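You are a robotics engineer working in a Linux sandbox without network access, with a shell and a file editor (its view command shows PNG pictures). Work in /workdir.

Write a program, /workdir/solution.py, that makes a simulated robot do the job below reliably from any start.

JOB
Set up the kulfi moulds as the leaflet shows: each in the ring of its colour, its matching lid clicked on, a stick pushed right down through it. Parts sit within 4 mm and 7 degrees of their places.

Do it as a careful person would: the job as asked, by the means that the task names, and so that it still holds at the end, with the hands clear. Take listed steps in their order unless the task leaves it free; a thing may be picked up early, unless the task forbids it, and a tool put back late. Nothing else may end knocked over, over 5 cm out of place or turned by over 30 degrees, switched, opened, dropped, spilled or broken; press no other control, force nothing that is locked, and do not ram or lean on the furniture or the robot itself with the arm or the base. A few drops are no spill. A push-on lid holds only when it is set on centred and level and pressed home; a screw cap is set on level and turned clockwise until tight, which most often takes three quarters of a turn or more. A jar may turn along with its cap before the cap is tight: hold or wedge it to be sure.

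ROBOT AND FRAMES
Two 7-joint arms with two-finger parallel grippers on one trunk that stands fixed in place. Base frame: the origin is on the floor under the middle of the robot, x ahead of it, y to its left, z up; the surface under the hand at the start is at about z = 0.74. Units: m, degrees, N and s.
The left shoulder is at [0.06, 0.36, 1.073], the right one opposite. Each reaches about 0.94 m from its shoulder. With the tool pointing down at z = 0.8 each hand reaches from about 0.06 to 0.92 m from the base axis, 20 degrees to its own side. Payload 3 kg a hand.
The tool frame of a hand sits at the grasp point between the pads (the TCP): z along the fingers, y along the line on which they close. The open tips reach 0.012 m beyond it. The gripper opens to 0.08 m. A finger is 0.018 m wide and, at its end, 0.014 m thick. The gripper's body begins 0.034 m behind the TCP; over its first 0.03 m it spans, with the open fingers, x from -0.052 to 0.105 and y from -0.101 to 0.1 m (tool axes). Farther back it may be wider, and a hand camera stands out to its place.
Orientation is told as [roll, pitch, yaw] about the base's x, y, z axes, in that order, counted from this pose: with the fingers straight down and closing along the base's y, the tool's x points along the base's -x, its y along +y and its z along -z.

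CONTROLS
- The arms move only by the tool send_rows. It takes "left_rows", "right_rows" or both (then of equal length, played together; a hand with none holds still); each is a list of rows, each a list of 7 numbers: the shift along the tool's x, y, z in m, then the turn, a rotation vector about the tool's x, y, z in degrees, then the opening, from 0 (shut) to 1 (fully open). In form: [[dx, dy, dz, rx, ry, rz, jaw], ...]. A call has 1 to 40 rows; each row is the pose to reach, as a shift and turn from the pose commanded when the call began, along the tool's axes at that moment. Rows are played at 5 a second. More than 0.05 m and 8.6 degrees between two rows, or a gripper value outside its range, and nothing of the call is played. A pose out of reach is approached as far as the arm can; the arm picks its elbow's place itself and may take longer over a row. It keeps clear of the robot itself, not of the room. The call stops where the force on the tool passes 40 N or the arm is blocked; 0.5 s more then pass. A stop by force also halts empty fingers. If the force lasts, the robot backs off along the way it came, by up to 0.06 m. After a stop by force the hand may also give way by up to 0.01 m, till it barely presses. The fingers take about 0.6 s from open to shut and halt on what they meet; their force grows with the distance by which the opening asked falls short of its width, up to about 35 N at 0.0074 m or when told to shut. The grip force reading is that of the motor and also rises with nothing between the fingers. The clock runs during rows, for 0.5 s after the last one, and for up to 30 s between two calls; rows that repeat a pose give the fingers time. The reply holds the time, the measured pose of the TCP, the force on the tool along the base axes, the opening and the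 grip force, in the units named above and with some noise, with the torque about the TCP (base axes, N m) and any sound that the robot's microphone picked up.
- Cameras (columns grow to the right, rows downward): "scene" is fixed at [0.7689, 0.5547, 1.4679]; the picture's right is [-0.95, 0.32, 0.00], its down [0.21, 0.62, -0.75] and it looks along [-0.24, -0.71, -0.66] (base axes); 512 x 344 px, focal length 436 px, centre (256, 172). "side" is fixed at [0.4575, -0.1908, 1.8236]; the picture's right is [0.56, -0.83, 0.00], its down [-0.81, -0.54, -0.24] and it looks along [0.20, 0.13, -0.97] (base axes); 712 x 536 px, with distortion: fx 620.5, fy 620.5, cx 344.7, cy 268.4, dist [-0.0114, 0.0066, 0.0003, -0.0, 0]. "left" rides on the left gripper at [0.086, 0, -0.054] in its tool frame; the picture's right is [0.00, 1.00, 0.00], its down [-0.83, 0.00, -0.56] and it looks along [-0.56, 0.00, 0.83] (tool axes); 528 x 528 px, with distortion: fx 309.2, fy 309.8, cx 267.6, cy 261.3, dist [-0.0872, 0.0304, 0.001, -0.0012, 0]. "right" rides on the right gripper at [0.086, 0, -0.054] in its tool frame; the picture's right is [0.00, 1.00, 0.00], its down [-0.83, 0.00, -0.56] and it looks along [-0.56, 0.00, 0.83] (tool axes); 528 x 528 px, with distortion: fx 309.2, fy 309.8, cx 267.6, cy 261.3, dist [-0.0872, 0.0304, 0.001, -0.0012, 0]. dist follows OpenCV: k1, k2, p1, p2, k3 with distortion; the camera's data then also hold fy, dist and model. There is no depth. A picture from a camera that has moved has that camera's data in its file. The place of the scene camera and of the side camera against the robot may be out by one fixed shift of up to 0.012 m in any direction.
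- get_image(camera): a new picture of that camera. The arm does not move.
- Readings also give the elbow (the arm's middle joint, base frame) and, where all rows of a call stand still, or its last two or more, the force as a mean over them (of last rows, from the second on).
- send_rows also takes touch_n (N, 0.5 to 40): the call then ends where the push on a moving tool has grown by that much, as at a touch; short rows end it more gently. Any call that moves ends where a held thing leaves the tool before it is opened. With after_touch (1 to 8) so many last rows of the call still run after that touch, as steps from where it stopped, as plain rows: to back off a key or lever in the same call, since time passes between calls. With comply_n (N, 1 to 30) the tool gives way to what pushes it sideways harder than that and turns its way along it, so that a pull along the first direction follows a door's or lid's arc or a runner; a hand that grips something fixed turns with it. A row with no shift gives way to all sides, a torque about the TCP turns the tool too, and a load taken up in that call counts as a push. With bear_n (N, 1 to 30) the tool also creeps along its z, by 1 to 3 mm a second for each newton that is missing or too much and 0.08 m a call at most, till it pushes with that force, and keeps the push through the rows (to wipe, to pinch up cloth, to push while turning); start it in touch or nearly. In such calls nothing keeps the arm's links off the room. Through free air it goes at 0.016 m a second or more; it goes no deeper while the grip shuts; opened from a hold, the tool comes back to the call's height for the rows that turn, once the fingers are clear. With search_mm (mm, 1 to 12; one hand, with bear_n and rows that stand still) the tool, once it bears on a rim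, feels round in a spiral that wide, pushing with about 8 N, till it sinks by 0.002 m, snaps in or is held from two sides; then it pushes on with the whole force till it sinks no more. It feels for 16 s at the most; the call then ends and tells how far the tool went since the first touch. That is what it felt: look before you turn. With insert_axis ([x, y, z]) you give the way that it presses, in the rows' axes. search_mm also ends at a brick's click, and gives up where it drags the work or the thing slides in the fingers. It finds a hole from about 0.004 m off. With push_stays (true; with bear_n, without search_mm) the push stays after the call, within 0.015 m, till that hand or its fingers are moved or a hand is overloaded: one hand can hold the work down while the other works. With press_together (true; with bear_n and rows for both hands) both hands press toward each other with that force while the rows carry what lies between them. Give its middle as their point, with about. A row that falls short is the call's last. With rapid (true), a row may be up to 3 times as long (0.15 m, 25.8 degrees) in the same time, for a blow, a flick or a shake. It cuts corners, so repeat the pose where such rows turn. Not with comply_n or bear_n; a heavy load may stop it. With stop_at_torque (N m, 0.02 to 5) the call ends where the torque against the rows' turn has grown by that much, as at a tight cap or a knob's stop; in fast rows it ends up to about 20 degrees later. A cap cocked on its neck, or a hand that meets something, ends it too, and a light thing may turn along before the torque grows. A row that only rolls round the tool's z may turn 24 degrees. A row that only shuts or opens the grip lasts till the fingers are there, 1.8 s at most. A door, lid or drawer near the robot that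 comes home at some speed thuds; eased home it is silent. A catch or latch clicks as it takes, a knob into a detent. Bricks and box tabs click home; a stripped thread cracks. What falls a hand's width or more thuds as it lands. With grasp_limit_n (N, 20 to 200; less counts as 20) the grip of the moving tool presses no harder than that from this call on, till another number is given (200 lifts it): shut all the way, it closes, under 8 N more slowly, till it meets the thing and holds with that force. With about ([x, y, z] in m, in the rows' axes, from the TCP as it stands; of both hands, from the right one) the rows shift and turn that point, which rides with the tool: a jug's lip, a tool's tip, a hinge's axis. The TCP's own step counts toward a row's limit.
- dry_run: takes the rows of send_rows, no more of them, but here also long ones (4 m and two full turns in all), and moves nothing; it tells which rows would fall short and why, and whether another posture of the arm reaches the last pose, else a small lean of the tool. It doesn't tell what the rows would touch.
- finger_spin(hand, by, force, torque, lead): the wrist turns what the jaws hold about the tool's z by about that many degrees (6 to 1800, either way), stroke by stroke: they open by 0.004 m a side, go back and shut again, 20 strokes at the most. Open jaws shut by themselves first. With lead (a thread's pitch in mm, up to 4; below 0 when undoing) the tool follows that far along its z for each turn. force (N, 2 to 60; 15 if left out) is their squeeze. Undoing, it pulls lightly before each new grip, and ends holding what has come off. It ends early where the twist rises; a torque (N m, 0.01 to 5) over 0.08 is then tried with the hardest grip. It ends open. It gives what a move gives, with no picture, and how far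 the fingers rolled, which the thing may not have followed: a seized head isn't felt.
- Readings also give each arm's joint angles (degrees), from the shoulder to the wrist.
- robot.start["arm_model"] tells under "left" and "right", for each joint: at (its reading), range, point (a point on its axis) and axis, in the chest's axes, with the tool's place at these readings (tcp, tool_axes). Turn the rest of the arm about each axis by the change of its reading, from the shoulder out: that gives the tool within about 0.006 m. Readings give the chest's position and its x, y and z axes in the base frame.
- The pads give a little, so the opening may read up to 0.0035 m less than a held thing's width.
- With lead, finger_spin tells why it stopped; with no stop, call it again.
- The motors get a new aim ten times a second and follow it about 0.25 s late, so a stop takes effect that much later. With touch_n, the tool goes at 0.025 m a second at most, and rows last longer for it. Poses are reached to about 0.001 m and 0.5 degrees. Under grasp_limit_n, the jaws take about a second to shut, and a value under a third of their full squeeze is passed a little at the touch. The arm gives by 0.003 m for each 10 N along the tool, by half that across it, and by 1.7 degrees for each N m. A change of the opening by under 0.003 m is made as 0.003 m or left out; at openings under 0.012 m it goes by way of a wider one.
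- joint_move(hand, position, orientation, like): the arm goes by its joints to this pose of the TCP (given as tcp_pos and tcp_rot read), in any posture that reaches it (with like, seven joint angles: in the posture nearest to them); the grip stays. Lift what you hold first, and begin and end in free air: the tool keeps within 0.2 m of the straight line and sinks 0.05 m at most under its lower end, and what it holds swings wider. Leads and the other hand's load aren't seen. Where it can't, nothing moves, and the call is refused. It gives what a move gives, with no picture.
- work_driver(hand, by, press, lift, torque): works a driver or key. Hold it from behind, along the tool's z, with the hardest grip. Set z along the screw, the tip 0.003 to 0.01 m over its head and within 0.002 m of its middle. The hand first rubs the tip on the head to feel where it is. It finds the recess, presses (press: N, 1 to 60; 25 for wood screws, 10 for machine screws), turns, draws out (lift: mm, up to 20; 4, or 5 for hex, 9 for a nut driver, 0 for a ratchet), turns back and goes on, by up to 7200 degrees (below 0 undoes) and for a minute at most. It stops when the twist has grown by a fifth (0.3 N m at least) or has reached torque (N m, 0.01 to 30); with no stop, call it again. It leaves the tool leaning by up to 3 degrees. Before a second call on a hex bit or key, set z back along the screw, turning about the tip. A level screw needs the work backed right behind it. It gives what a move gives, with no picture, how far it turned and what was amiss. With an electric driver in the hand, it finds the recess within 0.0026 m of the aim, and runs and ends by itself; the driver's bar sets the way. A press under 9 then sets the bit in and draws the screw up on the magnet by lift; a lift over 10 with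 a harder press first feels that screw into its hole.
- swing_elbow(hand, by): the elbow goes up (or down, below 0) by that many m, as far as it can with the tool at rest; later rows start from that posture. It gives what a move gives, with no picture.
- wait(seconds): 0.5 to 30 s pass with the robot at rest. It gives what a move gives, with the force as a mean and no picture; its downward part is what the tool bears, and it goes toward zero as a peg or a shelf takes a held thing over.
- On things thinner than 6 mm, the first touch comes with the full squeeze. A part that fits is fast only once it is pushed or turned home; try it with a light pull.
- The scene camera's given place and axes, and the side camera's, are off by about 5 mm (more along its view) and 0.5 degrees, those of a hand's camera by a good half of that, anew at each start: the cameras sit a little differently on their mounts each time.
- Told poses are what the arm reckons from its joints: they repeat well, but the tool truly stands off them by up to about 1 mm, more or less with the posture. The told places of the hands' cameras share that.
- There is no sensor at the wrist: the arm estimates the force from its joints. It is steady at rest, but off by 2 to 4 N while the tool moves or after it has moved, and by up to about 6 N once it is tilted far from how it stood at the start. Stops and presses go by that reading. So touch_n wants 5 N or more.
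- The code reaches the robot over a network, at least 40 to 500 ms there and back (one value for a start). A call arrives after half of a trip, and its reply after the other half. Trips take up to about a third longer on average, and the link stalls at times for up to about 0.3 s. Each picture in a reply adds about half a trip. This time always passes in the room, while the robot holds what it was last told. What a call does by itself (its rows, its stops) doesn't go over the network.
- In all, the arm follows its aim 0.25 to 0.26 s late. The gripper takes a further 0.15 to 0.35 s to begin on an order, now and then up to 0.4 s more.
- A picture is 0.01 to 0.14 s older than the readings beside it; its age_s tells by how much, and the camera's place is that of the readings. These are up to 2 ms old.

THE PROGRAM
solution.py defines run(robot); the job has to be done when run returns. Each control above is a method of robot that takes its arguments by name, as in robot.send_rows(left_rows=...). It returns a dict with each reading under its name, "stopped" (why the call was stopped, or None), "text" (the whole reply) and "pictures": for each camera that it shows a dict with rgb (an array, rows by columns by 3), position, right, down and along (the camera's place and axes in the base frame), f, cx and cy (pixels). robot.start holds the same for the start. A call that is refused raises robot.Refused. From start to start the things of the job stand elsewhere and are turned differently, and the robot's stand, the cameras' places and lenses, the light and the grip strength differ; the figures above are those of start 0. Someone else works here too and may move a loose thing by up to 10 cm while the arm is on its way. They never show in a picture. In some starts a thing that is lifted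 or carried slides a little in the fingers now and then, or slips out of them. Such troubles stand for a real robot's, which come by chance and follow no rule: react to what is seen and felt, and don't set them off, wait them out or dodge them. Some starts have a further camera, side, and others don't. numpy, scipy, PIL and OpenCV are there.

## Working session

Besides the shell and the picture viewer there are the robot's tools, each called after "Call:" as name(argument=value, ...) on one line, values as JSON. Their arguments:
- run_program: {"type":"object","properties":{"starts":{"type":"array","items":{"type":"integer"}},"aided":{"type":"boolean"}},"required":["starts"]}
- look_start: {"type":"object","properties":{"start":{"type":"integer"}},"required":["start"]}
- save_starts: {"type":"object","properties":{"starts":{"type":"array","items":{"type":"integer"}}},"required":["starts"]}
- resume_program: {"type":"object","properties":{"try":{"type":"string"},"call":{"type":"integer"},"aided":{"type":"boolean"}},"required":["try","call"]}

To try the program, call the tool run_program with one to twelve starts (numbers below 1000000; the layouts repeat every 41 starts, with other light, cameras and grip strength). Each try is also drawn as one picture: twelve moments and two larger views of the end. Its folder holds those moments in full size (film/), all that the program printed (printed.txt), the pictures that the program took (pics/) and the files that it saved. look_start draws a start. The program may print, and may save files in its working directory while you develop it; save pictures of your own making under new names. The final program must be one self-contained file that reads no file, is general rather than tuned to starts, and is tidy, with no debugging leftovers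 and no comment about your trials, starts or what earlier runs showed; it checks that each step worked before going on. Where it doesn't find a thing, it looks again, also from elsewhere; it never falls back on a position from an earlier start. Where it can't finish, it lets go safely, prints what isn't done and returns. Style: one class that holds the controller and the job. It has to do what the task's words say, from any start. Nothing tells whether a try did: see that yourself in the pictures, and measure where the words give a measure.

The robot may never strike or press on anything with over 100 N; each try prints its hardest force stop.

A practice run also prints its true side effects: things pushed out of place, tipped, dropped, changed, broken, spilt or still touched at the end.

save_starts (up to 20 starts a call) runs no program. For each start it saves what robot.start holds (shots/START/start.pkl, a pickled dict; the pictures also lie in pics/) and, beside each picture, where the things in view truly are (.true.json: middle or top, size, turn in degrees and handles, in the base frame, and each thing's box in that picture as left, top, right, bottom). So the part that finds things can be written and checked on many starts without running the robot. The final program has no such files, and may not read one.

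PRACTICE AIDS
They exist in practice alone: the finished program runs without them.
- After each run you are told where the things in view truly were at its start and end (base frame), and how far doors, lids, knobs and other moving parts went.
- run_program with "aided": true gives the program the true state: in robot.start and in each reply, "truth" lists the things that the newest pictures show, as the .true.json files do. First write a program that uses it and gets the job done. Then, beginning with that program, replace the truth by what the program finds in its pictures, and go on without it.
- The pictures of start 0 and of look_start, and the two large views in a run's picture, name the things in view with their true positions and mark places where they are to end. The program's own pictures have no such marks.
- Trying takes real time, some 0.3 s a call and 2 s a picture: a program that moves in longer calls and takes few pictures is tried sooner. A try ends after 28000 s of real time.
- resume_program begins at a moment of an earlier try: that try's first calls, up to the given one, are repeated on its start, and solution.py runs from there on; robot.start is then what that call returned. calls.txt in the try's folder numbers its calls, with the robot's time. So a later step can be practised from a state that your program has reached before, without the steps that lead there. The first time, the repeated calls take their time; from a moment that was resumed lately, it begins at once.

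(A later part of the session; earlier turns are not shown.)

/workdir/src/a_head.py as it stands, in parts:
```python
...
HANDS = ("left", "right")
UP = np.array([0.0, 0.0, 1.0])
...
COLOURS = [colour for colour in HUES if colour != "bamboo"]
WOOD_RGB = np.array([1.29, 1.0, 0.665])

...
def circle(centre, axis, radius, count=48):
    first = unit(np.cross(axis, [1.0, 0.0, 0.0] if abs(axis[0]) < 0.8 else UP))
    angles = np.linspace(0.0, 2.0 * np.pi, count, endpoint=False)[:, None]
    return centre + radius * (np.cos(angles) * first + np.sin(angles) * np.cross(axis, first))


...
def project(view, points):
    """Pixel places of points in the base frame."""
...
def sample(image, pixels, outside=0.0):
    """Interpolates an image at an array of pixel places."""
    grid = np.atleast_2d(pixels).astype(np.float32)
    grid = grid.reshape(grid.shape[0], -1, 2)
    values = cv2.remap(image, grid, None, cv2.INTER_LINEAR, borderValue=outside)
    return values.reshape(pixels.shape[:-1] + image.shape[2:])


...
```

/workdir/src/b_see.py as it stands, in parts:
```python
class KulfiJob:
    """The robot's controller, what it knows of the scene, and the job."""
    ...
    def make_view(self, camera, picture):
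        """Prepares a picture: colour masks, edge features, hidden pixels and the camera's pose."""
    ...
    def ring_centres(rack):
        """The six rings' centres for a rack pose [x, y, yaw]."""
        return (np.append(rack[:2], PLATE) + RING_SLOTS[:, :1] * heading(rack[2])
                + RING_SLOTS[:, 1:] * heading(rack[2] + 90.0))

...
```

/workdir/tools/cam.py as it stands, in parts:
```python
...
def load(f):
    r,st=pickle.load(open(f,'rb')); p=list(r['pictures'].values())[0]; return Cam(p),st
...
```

View /workdir/view/a.png

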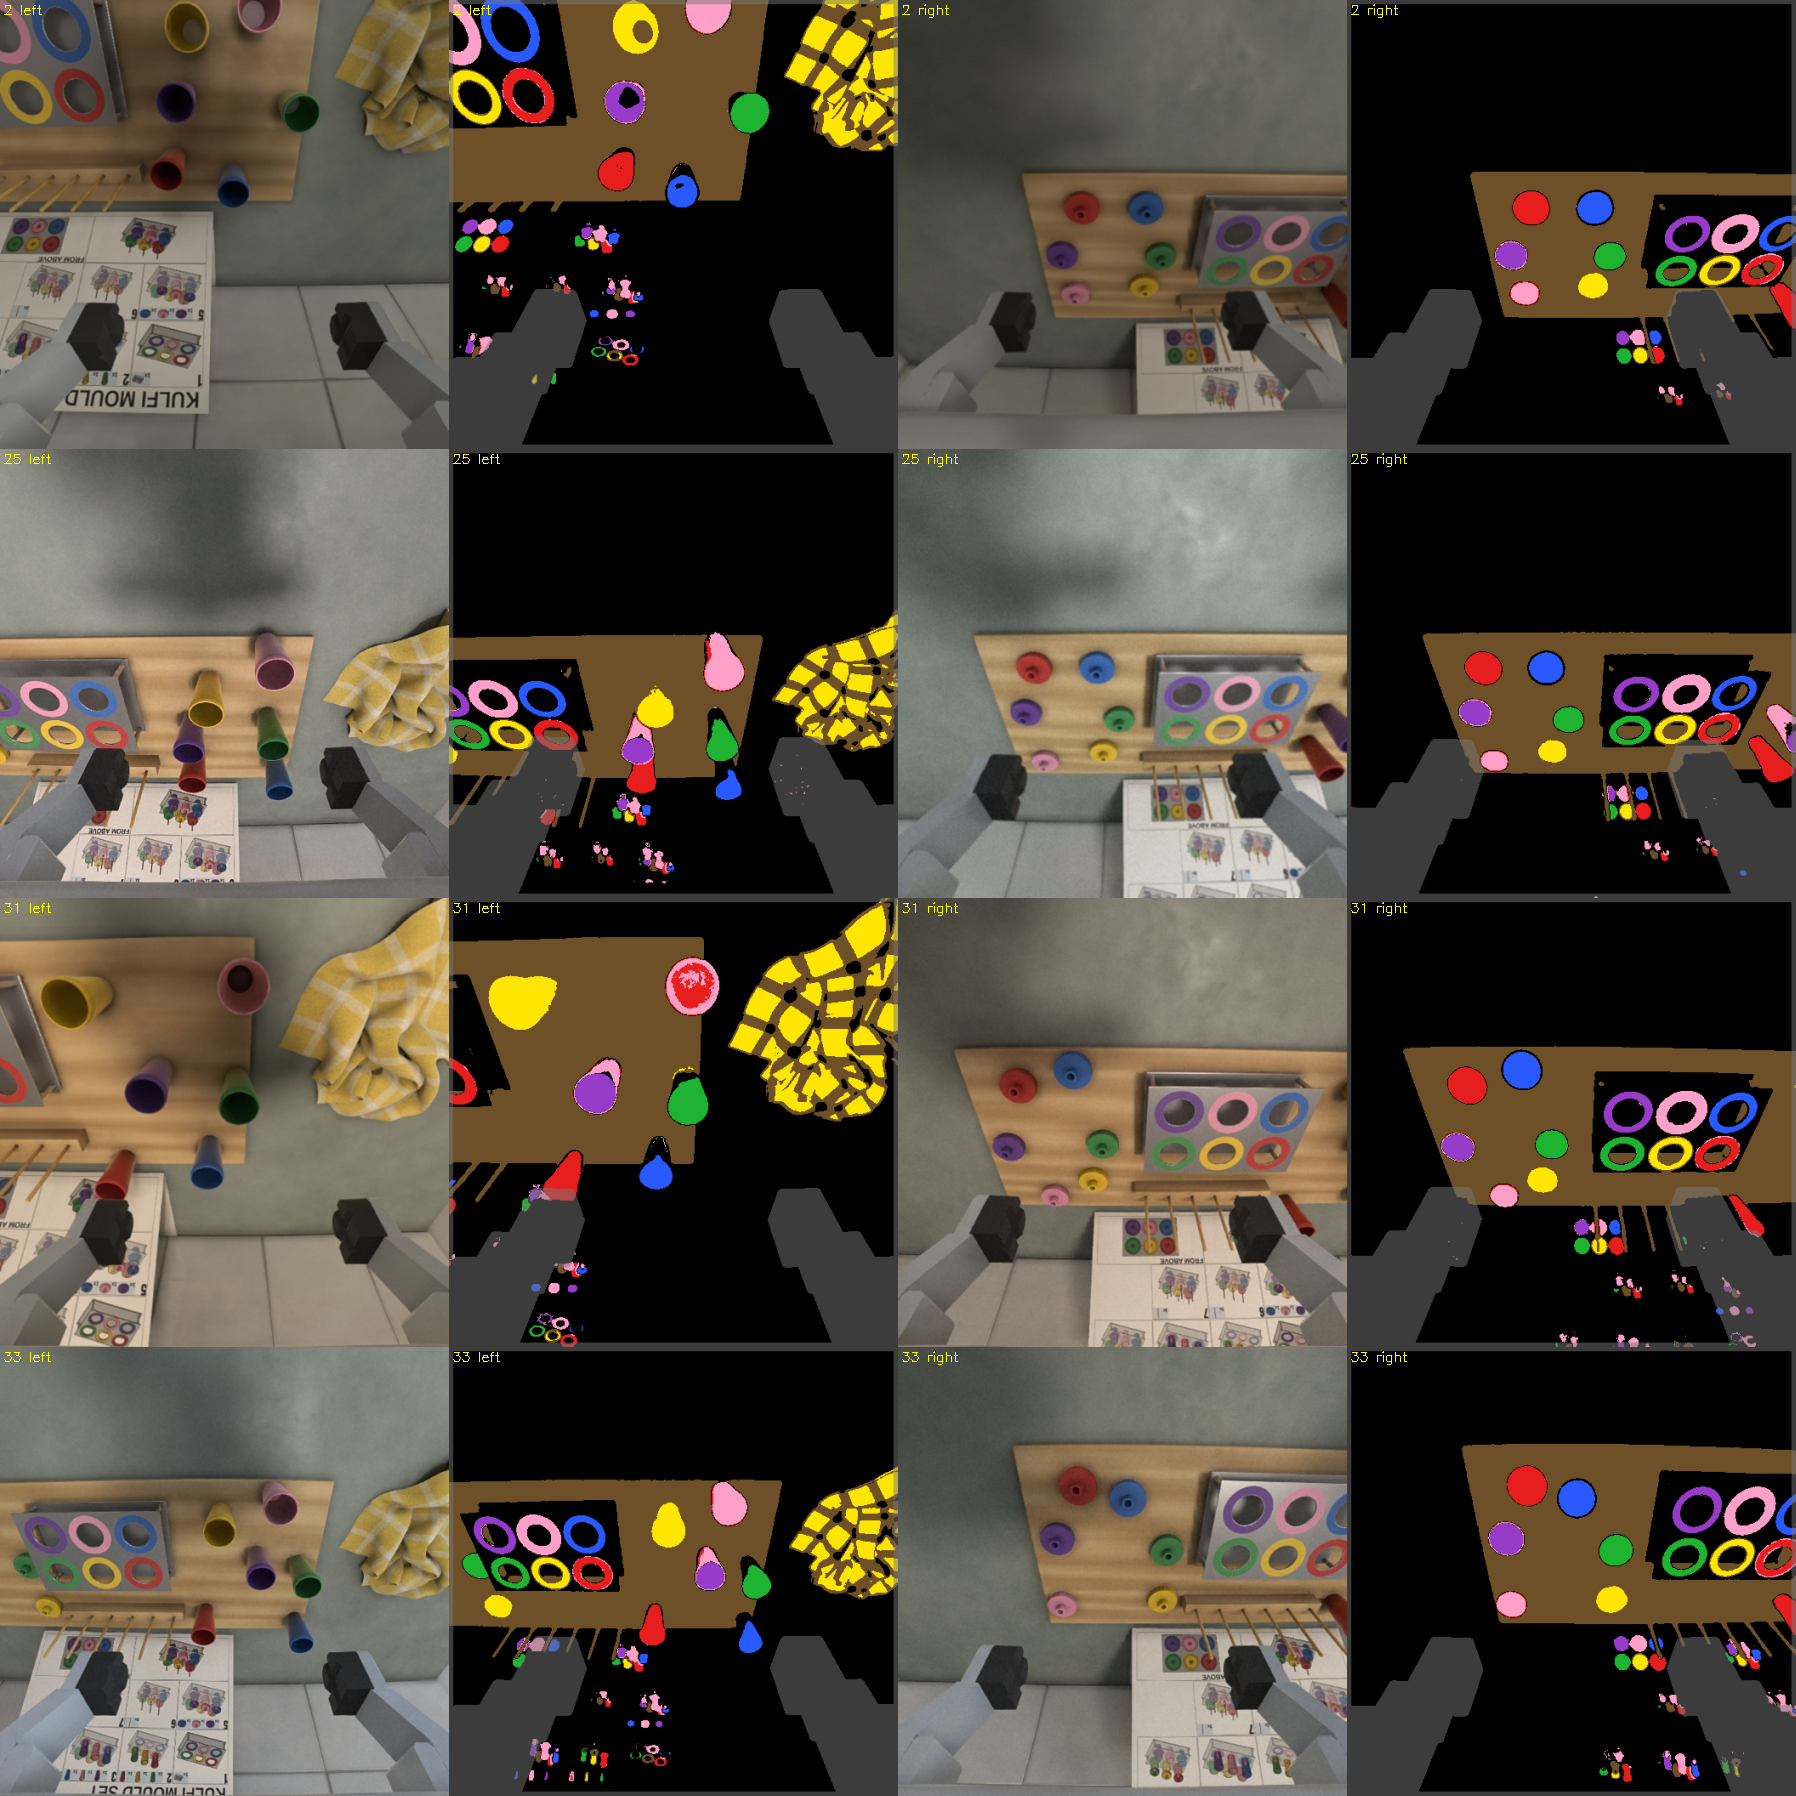

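```bash
cd /workdir; sed -i 's/WOOD_RGB = np.array(\[1.29, 1.0, 0.665\])/WOOD_RGB = np.array([1.26, 1.0, 0.70])/' src/a_head.py; cat > tools/t3.py <<'E'
import sys,pickle,json,time
sys.path.insert(0,'tools')
exec(open('tools/t1.py').read().split('out={}')[0])
from collections import defaultdict
H=defaultdict(list)
L=pickle.load(open('tools/layouts.pkl','rb'))
for s in range(40):
    st=pickle.load(open(f'shots/{s}/start.pkl','rb')); T=json.load(open(f'shots/{s}/pics/000_scene.true.json'))['things']
    job=KulfiJob(SimpleNamespace(start=st))
    for h in HANDS:
        v=job.make_view(h,st['pictures'][h])
        im=cv2.GaussianBlur(st['pictures'][h]['rgb'].astype(np.float32),(0,0),0.7)*job.balance[h]
        hsv=cv2.cvtColor(im.astype(np.float32),cv2.COLOR_RGB2HSV); hsv[...,0]=(hsv[...,0]+105)%360-105; hsv[...,2]/=np.median(hsv[...,2][v.masks['bamboo']>0])
        def add(name,P):
            uv=project(v,P); ok=sample(v.hidden,uv,1.0)<0.1
            if ok.mean()>0.9: H[name].append(sample(hsv,uv[ok]))
        for t in T:
            c=np.array(t['centre']); n=t['name']
            if 'lid' in n and h=='right': add(n,circle(c,UP,0.015,20))
            elif n.endswith('mould') and h=='left': add(n,np.vstack([circle(c+[0,0,0.0375],UP,r,12) for r in (0.007,0.014)]))
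        if h=='right':
            for n in ('pink lid','purple lid'):
                p=L[s]['parts'][n]
                if p is not None and p[1]<L[s]['rack'][1]: add(n,circle(np.r_[p,0.761],UP,0.015,20))
        for c,r in zip(['green','yellow','red','purple','pink','blue'],job.ring_centres(L[s]['rack'])):
            if h=='right': add(c+' ring',circle(r,UP,0.026,20))
        H['wood'].append(hsv[cv2.erode(v.masks['bamboo'],np.ones((15,15)))>0][::200])
for k,v in sorted(H.items()):
    v=np.vstack(v); print(k.ljust(18),len(v),np.round(np.percentile(v,[2,10,50,90,98],axis=0).T.astype(float),2).tolist())
im=np.full((500,1200,3),255,np.uint8)
for k,col in (('pink mould',(255,0,255)),('red mould',(0,0,200)),('pink lid',(255,150,0)),('red mould lid',(0,100,0)),('pink ring',(255,200,150)),('red ring',(0,200,200))):
    for h_,s_,v_ in np.vstack(H[k]):
        cv2.circle(im,(int((h_+30)*10),int(500-s_*500)),1,col,-1); cv2.circle(im,(600+int(v_*300),int(500-s_*500)),1,col,-1)
for x in range(0,1200,100): cv2.line(im,(x,0),(x,500),(200,200,200))
for y in range(0,500,50): cv2.line(im,(0,y),(1200,y),(200,200,200))
cv2.imwrite('view/a.png',im)
E
python3 tools/t3.py
```

```text
blue mould         936 [[215.96, 216.69, 218.0, 220.22, 223.22], [0.6, 0.7, 0.78, 0.86, 0.91], [0.22, 0.26, 0.33, 0.48, 0.58]]
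blue mould lid     760 [[216.94, 217.36, 218.24, 220.07, 222.26], [0.38, 0.48, 0.58, 0.62, 0.63], [0.69, 0.77, 0.87, 0.95, 1.02]]
blue ring          380 [[27.75, 217.83, 219.19, 222.12, 228.84], [0.06, 0.26, 0.5, 0.56, 0.57], [0.74, 0.85, 0.98, 1.06, 1.09]]
green mould        960 [[116.02, 119.64, 124.16, 128.86, 131.84], [0.53, 0.57, 0.65, 0.76, 0.83], [0.1, 0.14, 0.21, 0.33, 0.43]]
green mould lid    800 [[116.28, 119.81, 122.54, 124.49, 125.33], [0.35, 0.42, 0.45, 0.47, 0.51], [0.49, 0.62, 0.7, 0.75, 0.8]]
green ring         800 [[84.7, 111.7, 120.96, 123.74, 125.61], [0.15, 0.27, 0.39, 0.42, 0.43], [0.77, 0.8, 0.84, 0.89, 0.94]]
pink lid           740 [[-18.46, -15.75, -13.94, -12.36, -11.19], [0.35, 0.36, 0.37, 0.38, 0.41], [0.77, 1.0, 1.14, 1.2, 1.24]]
pink mould         936 [[-18.76, -16.46, -12.95, -4.22, 1.65], [0.33, 0.43, 0.49, 0.54, 0.62], [0.15, 0.24, 0.4, 0.52, 0.62]]
pink ring          660 [[-18.06, -15.86, -13.73, -10.72, -1.66], [0.15, 0.25, 0.32, 0.33, 0.34], [0.97, 1.2, 1.36, 1.43, 1.51]]
purple lid         660 [[-93.2, -89.58, -87.29, -85.72, -84.87], [0.45, 0.46, 0.48, 0.51, 0.53], [0.51, 0.61, 0.7, 0.73, 0.76]]
purple mould       960 [[-97.78, -93.58, -88.4, -84.32, -77.83], [0.52, 0.58, 0.66, 0.76, 0.84], [0.09, 0.17, 0.24, 0.42, 0.52]]
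purple ring        780 [[-89.6, -88.54, -86.46, -79.55, -64.01], [0.11, 0.28, 0.4, 0.44, 0.45], [0.79, 0.82, 0.85, 0.91, 1.02]]
red mould          888 [[0.11, 1.11, 2.39, 3.55, 4.79], [0.69, 0.77, 0.86, 0.93, 0.96], [0.26, 0.32, 0.41, 0.6, 0.79]]
red mould lid      780 [[1.92, 2.46, 3.05, 3.64, 4.07], [0.64, 0.68, 0.71, 0.73, 0.74], [0.67, 0.74, 0.91, 1.0, 1.11]]
red ring           480 [[2.35, 2.73, 3.4, 7.5, 18.75], [0.16, 0.34, 0.61, 0.66, 0.68], [0.73, 0.9, 1.06, 1.13, 1.18]]
wood               12638 [[29.93, 30.93, 32.28, 36.41, 43.53], [0.4, 0.42, 0.45, 0.55, 0.82], [0.57, 0.74, 1.01, 1.16, 1.26]]
yellow mould       936 [[37.24, 39.49, 41.81, 43.73, 45.08], [0.74, 0.85, 0.94, 0.97, 0.99], [0.18, 0.26, 0.41, 0.66, 0.89]]
yellow mould lid   800 [[41.28, 42.54, 43.5, 44.2, 44.54], [0.68, 0.74, 0.77, 0.79, 0.85], [0.82, 1.03, 1.17, 1.24, 1.31]]
yellow ring        700 [[37.03, 42.17, 43.79, 44.65, 45.63], [0.28, 0.5, 0.68, 0.72, 0.73], [0.92, 1.13, 1.33, 1.4, 1.47]]
```

View /workdir/view/a.png

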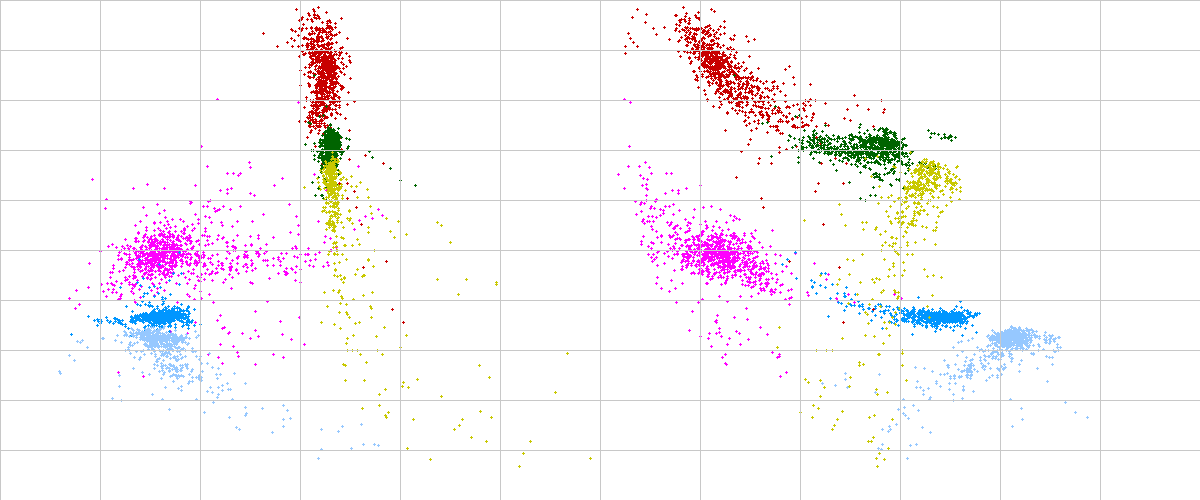

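```bash
cd /workdir; ls; ls src tools runs; cat src/a_head.py
```

```text
pics
runs
shots
solution.py
src
start0
tools
view
runs:
003_start0
004_start0
005_start0

src:
a_head.py
b_see.py

tools:
base.py
cam.py
e0.npy
layouts.pkl
m1.py
m2.py
m3.py
sheet.py
t1.py
t2.py
t3.py
vis.py
"""Sets up the kulfi moulds: moulds into their rings, lids clicked on, sticks pushed down.

Parts are found by fitting their outlines to the hand cameras' pictures. A hand pose is
[x, y, z, yaw, tilt]: the fingers always close along a level line, and a tilt about that line
extends the reach. Lengths are in metres and angles in degrees.
"""
import itertools
from types import SimpleNamespace

import cv2
import numpy as np
from scipy.optimize import linear_sum_assignment
from scipy.spatial.transform import Rotation

HANDS = ("left", "right")
UP = np.array([0.0, 0.0, 1.0])
TOOL_DOWN = np.diag([-1.0, 1.0, -1.0])

TABLE = 0.74
BOARD = TABLE + 0.009
PLATE = BOARD + 0.049
WORK_AREA = np.array([[0.30, -0.80], [1.00, 0.80]])

# The leaflet fills the far row of rings and then the near one, each from right to left.
RING_PITCH, RING_RADIUS = 0.068, 0.031
RING_SLOTS = RING_PITCH * np.array([[row, column] for row in (0.5, -0.5) for column in (-1, 0, 1)])
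RACK_HALF_SIZE = (0.071, 0.109)

# pieces: convex solids of revolution as (radius, height) profiles; mouth: the opening's edge;
# seat: height of the foot once in the rack; width, opening, squeeze: how the part is gripped.
SHAPES = {
    "mould": SimpleNamespace(
        pieces=[[(0.0145, 0.0), (0.022, 0.066), (0.022, 0.075)]], mouth=(0.0205, 0.075),
        radius=0.022, length=0.075, seat=PLATE - 0.043, width=0.043, opening=0.064, squeeze=20),
    "lid": SimpleNamespace(
        pieces=[[(0.025, 0.0), (0.025, 0.0105), (0.024, 0.0118)], [(0.007, 0.0118), (0.007, 0.0253)]],
        mouth=(0.005, 0.0253),
        radius=0.025, length=0.0253, seat=PLATE + 0.0228, width=0.014, opening=0.036, squeeze=200),
    "stick": SimpleNamespace(
        pieces=[[(0.0025, 0.0), (0.0025, 0.125)]], mouth=None,
        radius=0.0025, length=0.125, seat=PLATE - 0.040, width=0.005, opening=0.022, squeeze=200),
}
LID_DISC = 0.0118
HOLDER_HEIGHT = 0.025

# Hue range and least saturation, after balancing the picture on the wooden board.
HUES = {"purple": (-100, -38, 0.2), "pink": (-30, 14, 0.17), "red": (-6, 18, 0.35),
        "yellow": (37, 58, 0.57), "green": (70, 150, 0.26), "blue": (205, 245, 0.25),
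        "bamboo": (24, 46, 0.36)}
COLOURS = [colour for colour in HUES if colour != "bamboo"]
WOOD_RGB = np.array([1.26, 1.0, 0.70])


def unit(vectors):
    return vectors / np.maximum(np.linalg.norm(vectors, axis=-1, keepdims=True), 1e-12)


def turned(rotation_vector):
    return cv2.Rodrigues(np.asarray(rotation_vector, float))[0]


def heading(yaw):
    """The level unit vector at a yaw."""
    return np.array([np.cos(np.radians(yaw)), np.sin(np.radians(yaw)), 0.0])


def tool_axes(pose):
    """The tool's axes as columns; a positive tilt swings the fingertips along the heading."""
    return turned(np.radians(pose[3]) * UP) @ turned([0.0, -np.radians(pose[4]), 0.0]) @ TOOL_DOWN


def raised(pose, by):
    return pose + [0.0, 0.0, by, 0.0, 0.0]


def lean(axis):
    """Degrees between an axis and the vertical."""
    return np.degrees(np.arccos(np.clip(axis[2], -1.0, 1.0)))


def circle(centre, axis, radius, count=48):
    first = unit(np.cross(axis, [1.0, 0.0, 0.0] if abs(axis[0]) < 0.8 else UP))
    angles = np.linspace(0.0, 2.0 * np.pi, count, endpoint=False)[:, None]
    return centre + radius * (np.cos(angles) * first + np.sin(angles) * np.cross(axis, first))


def solid_points(kind, foot, axis, count=48):
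    """Points on the edge circles of a part, one array for each convex piece."""
    return [np.vstack([circle(foot + height * axis, axis, radius, count) for radius, height in piece])
            for piece in SHAPES[kind].pieces]


def finger_boxes(opening):
    """Both fingers as (low, high) boxes in the tool frame."""
    half = opening / 2.0
    sections = [(0.009, 0.0, 0.0145, -0.007, 0.012), (0.0095, 0.006, 0.020, -0.016, -0.007),
                (0.0105, 0.008, 0.027, -0.040, -0.016)]
    return [((-x, side * (half + inner), top), (x, side * (half + outer), tip))
            for side in (-1, 1) for x, inner, outer, top, tip in sections]


def hand_points(opening):
    """Points on the fingers, body, cable box, camera and wrist, in the tool frame."""
    boxes = [(box, 0.005) for box in finger_boxes(opening)] + [
        (((-0.024, -0.103, -0.100), (0.024, 0.103, -0.034)), 0.010),
        (((-0.054, -0.020, -0.090), (-0.025, 0.020, -0.042)), 0.010),
        (((0.068, -0.022, -0.085), (0.110, 0.022, -0.044)), 0.010),
        (((0.025, -0.008, -0.070), (0.070, 0.008, -0.062)), 0.010),
        (((-0.090, -0.090, -0.115), (0.090, 0.090, -0.115)), 0.020)]
    points = []
    for (low, high), spacing in boxes:
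        ticks = [np.linspace(a, b, int(np.ceil(abs(b - a) / spacing)) + 1) for a, b in zip(low, high)]
        grid = np.array(list(itertools.product(*ticks)))
        points.append(grid[np.isclose(grid[:, 0], low[0]) | np.isclose(grid[:, 0], high[0])
                           | np.isclose(grid[:, 2], high[2])])
    return np.vstack(points)


def column_gaps(points, columns):
    """Signed distance from each point to the nearest of some rounded upright boxes.

    A column is [x, y, yaw, half length, half width, corner radius, top].
    """
    x, y, yaw, half_length, half_width, radius, top = np.array(columns).T
    dx, dy = points[:, 0, None] - x, points[:, 1, None] - y
    cos, sin = np.cos(np.radians(yaw)), np.sin(np.radians(yaw))
    beside = np.hypot(np.maximum(np.abs(dx * cos + dy * sin) - half_length, 0.0),
                      np.maximum(np.abs(dy * cos - dx * sin) - half_width, 0.0)) - radius
    above = points[:, 2, None] - top
    outside = np.hypot(np.maximum(beside, 0.0), np.maximum(above, 0.0))
    return (outside + np.minimum(np.maximum(beside, above), 0.0)).min(axis=1)


def project(view, points):
    """Pixel places of points in the base frame."""
    local = (points - view.position) @ view.axes
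    depth = np.maximum(local[..., 2], 1e-3)
    x, y = np.clip(local[..., 0] / depth, -2.0, 2.0), np.clip(local[..., 1] / depth, -2.0, 2.0)
    k1, k2, p1, p2, k3 = view.distortion
    r2 = x * x + y * y
    gain = 1.0 + r2 * (k1 + r2 * (k2 + r2 * k3))
    return view.centre + view.focal * np.stack([x * gain + 2 * p1 * x * y + p2 * (r2 + 2 * x * x),
                                                y * gain + p1 * (r2 + 2 * y * y) + 2 * p2 * x * y], -1)


def on_plane(view, pixel, height):
    """Where a pixel's ray meets the level plane at a height."""
    flat = ((np.asarray(pixel, float) - view.centre) / view.focal).reshape(1, 1, 2)
    ray = view.axes @ np.append(cv2.undistortPoints(flat, np.eye(3), view.distortion), 1.0)
    return view.position + ray * (height - view.position[2]) / min(ray[2], -1e-3)


def sample(image, pixels, outside=0.0):
    """Interpolates an image at an array of pixel places."""
    grid = np.atleast_2d(pixels).astype(np.float32)
    grid = grid.reshape(grid.shape[0], -1, 2)
    values = cv2.remap(image, grid, None, cv2.INTER_LINEAR, borderValue=outside)
    return values.reshape(pixels.shape[:-1] + image.shape[2:])


def painted(view, solids, grow=0):
    """A mask of the picture's pixels that some convex point sets cover."""
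    mask = np.zeros(view.hidden.shape, np.uint8)
    for points in solids:
        if ((points - view.position) @ view.axes[:, 2]).min() > 0.01:
            hull = cv2.convexHull(np.round(project(view, points) * 8).astype(np.int32))
            cv2.fillConvexPoly(mask, hull, 1, shift=3)
    if grow:
        mask = cv2.dilate(mask, cv2.getStructuringElement(cv2.MORPH_ELLIPSE, (2 * grow + 1,) * 2))
    return mask.astype(np.float32)


def loop_normals(pixels):
    """Outward normals along a closed convex curve in a picture."""
    tangents = np.roll(pixels, -1, axis=0) - np.roll(pixels, 1, axis=0)
    normals = unit(tangents[:, ::-1] * [1.0, -1.0])
    return normals * np.sign(((pixels - pixels.mean(axis=0)) * normals).sum())


def outline(view, kind, foot, axis):
    """Points on a part's silhouette, and their outward normals in the picture."""
    solids = solid_points(kind, foot, axis)
    hulls = [solid[cv2.convexHull(project(view, solid).astype(np.float32), returnPoints=False).ravel()]
             for solid in solids]
    spacing, least = (5.0, 0.25) if kind == "stick" else (3.5, 0.0)
    points, normals = [], []
    for hull in hulls:
        ends = np.vstack([hull, hull[:1]])
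        steps = np.maximum(np.linalg.norm(np.diff(project(view, ends), axis=0), axis=1) / spacing, least)
        along = np.concatenate([[0.0], np.cumsum(steps)])
        at = np.linspace(0.0, along[-1], int(np.clip(along[-1], 12, 200)), endpoint=False)
        loop = np.stack([np.interp(at, along, ends[:, i]) for i in range(3)], axis=1)
        pixels = project(view, loop)
        shown = np.ones(len(loop), bool)
        for other in hulls:
            if other is not hull:
                shown &= sample(painted(view, [other]), pixels) < 0.1
        points.append(loop[shown])
        normals.append(loop_normals(pixels)[shown])
    return np.vstack(points), np.vstack(normals)


def find_edges(view, pixels, normals, reach, colour):
    """Seeks along each normal the edge where a colour ends, or with no colour where dark ends.

    Returns how far along the normals the edges lie, and how sure each one is.
    """
    offsets = np.arange(-reach - 2.5, reach + 2.6, 0.5)
    lines = pixels[:, None] + offsets[:, None] * normals[:, None]
    profile = sample(view.features, lines)
    change = profile[:, 4:] - profile[:, :-4]
    strength = np.linalg.norm(change, axis=2) if colour else np.maximum(1.5 * change[..., 2], 0.0)
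    score = strength[:, 2:-2] * np.exp(-0.5 * (offsets[4:-4] / reach) ** 2)
    if colour:
        inside = sample(view.masks[colour], lines)
        floor = 0.5 if colour == "bamboo" else 0.2
        score *= floor + np.clip(inside[:, :-8] - inside[:, 8:], 0.0, 1.0)
    around = score.argmax(axis=1)[:, None] + np.arange(5)
    peak = np.take_along_axis(strength, around, axis=1)
    mass = np.maximum(peak - 0.6 * peak.max(axis=1, keepdims=True), 1e-6)
    shift = (mass * offsets[2:-2][around]).sum(axis=1) / mass.sum(axis=1)
    crest = np.maximum(peak[:, 0], peak[:, 4]) < peak.max(axis=1)
    return shift, np.clip((peak[:, 2] - 2.0) / 10.0, 0.0, 1.0) * crest


def fit_edges(marks, spread, reaches):
    """Fits a model's parameters to edges in pictures, by robust Gauss-Newton steps.

    marks(x) lists groups (view, normals, colour, pixels), where pixels(x) places the group's
    marks in the view. spread is each parameter's expected size. Returns the parameters and the
    share of the visible marks that lie on an edge.
    """
    spread = np.asarray(spread, float)
    x, support = np.zeros(len(spread)), 0.0
    for reach in reaches:
        slopes, shifts, weights = [], [], []
        for view, normals, colour, pixels in marks(x):
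            at = pixels(x)
            shown = sample(view.hidden, at, outside=1.0) < 0.1
            if shown.any():
                shift, weight = find_edges(view, at[shown], normals[shown], reach, colour)
                slope = [((pixels(x + 1e-3 * step) - at) * normals).sum(axis=1) for step in np.diag(spread)]
                slopes.append(1e3 * np.array(slope).T[shown])
                shifts.append(shift)
                weights.append(weight)
        if sum(map(len, shifts)) < 10:
            return x, 0.0
        slopes, shifts, weights = np.vstack(slopes), np.concatenate(shifts), np.concatenate(weights)
        step = np.zeros(len(x))
        for scale in np.geomspace(reach, max(0.5, reach / 6.0), 6):
            trust = weights / (1.0 + ((shifts - slopes @ step) / scale) ** 2) ** 2
            step = np.linalg.solve(slopes.T @ (trust[:, None] * slopes) + np.eye(len(x)),
                                   slopes.T @ (trust * shifts) - x / spread)
        x = x + step * spread
        support = np.mean((np.abs(shifts - slopes @ step) < 1.0) & (weights > 0.15))
    return x, support
```

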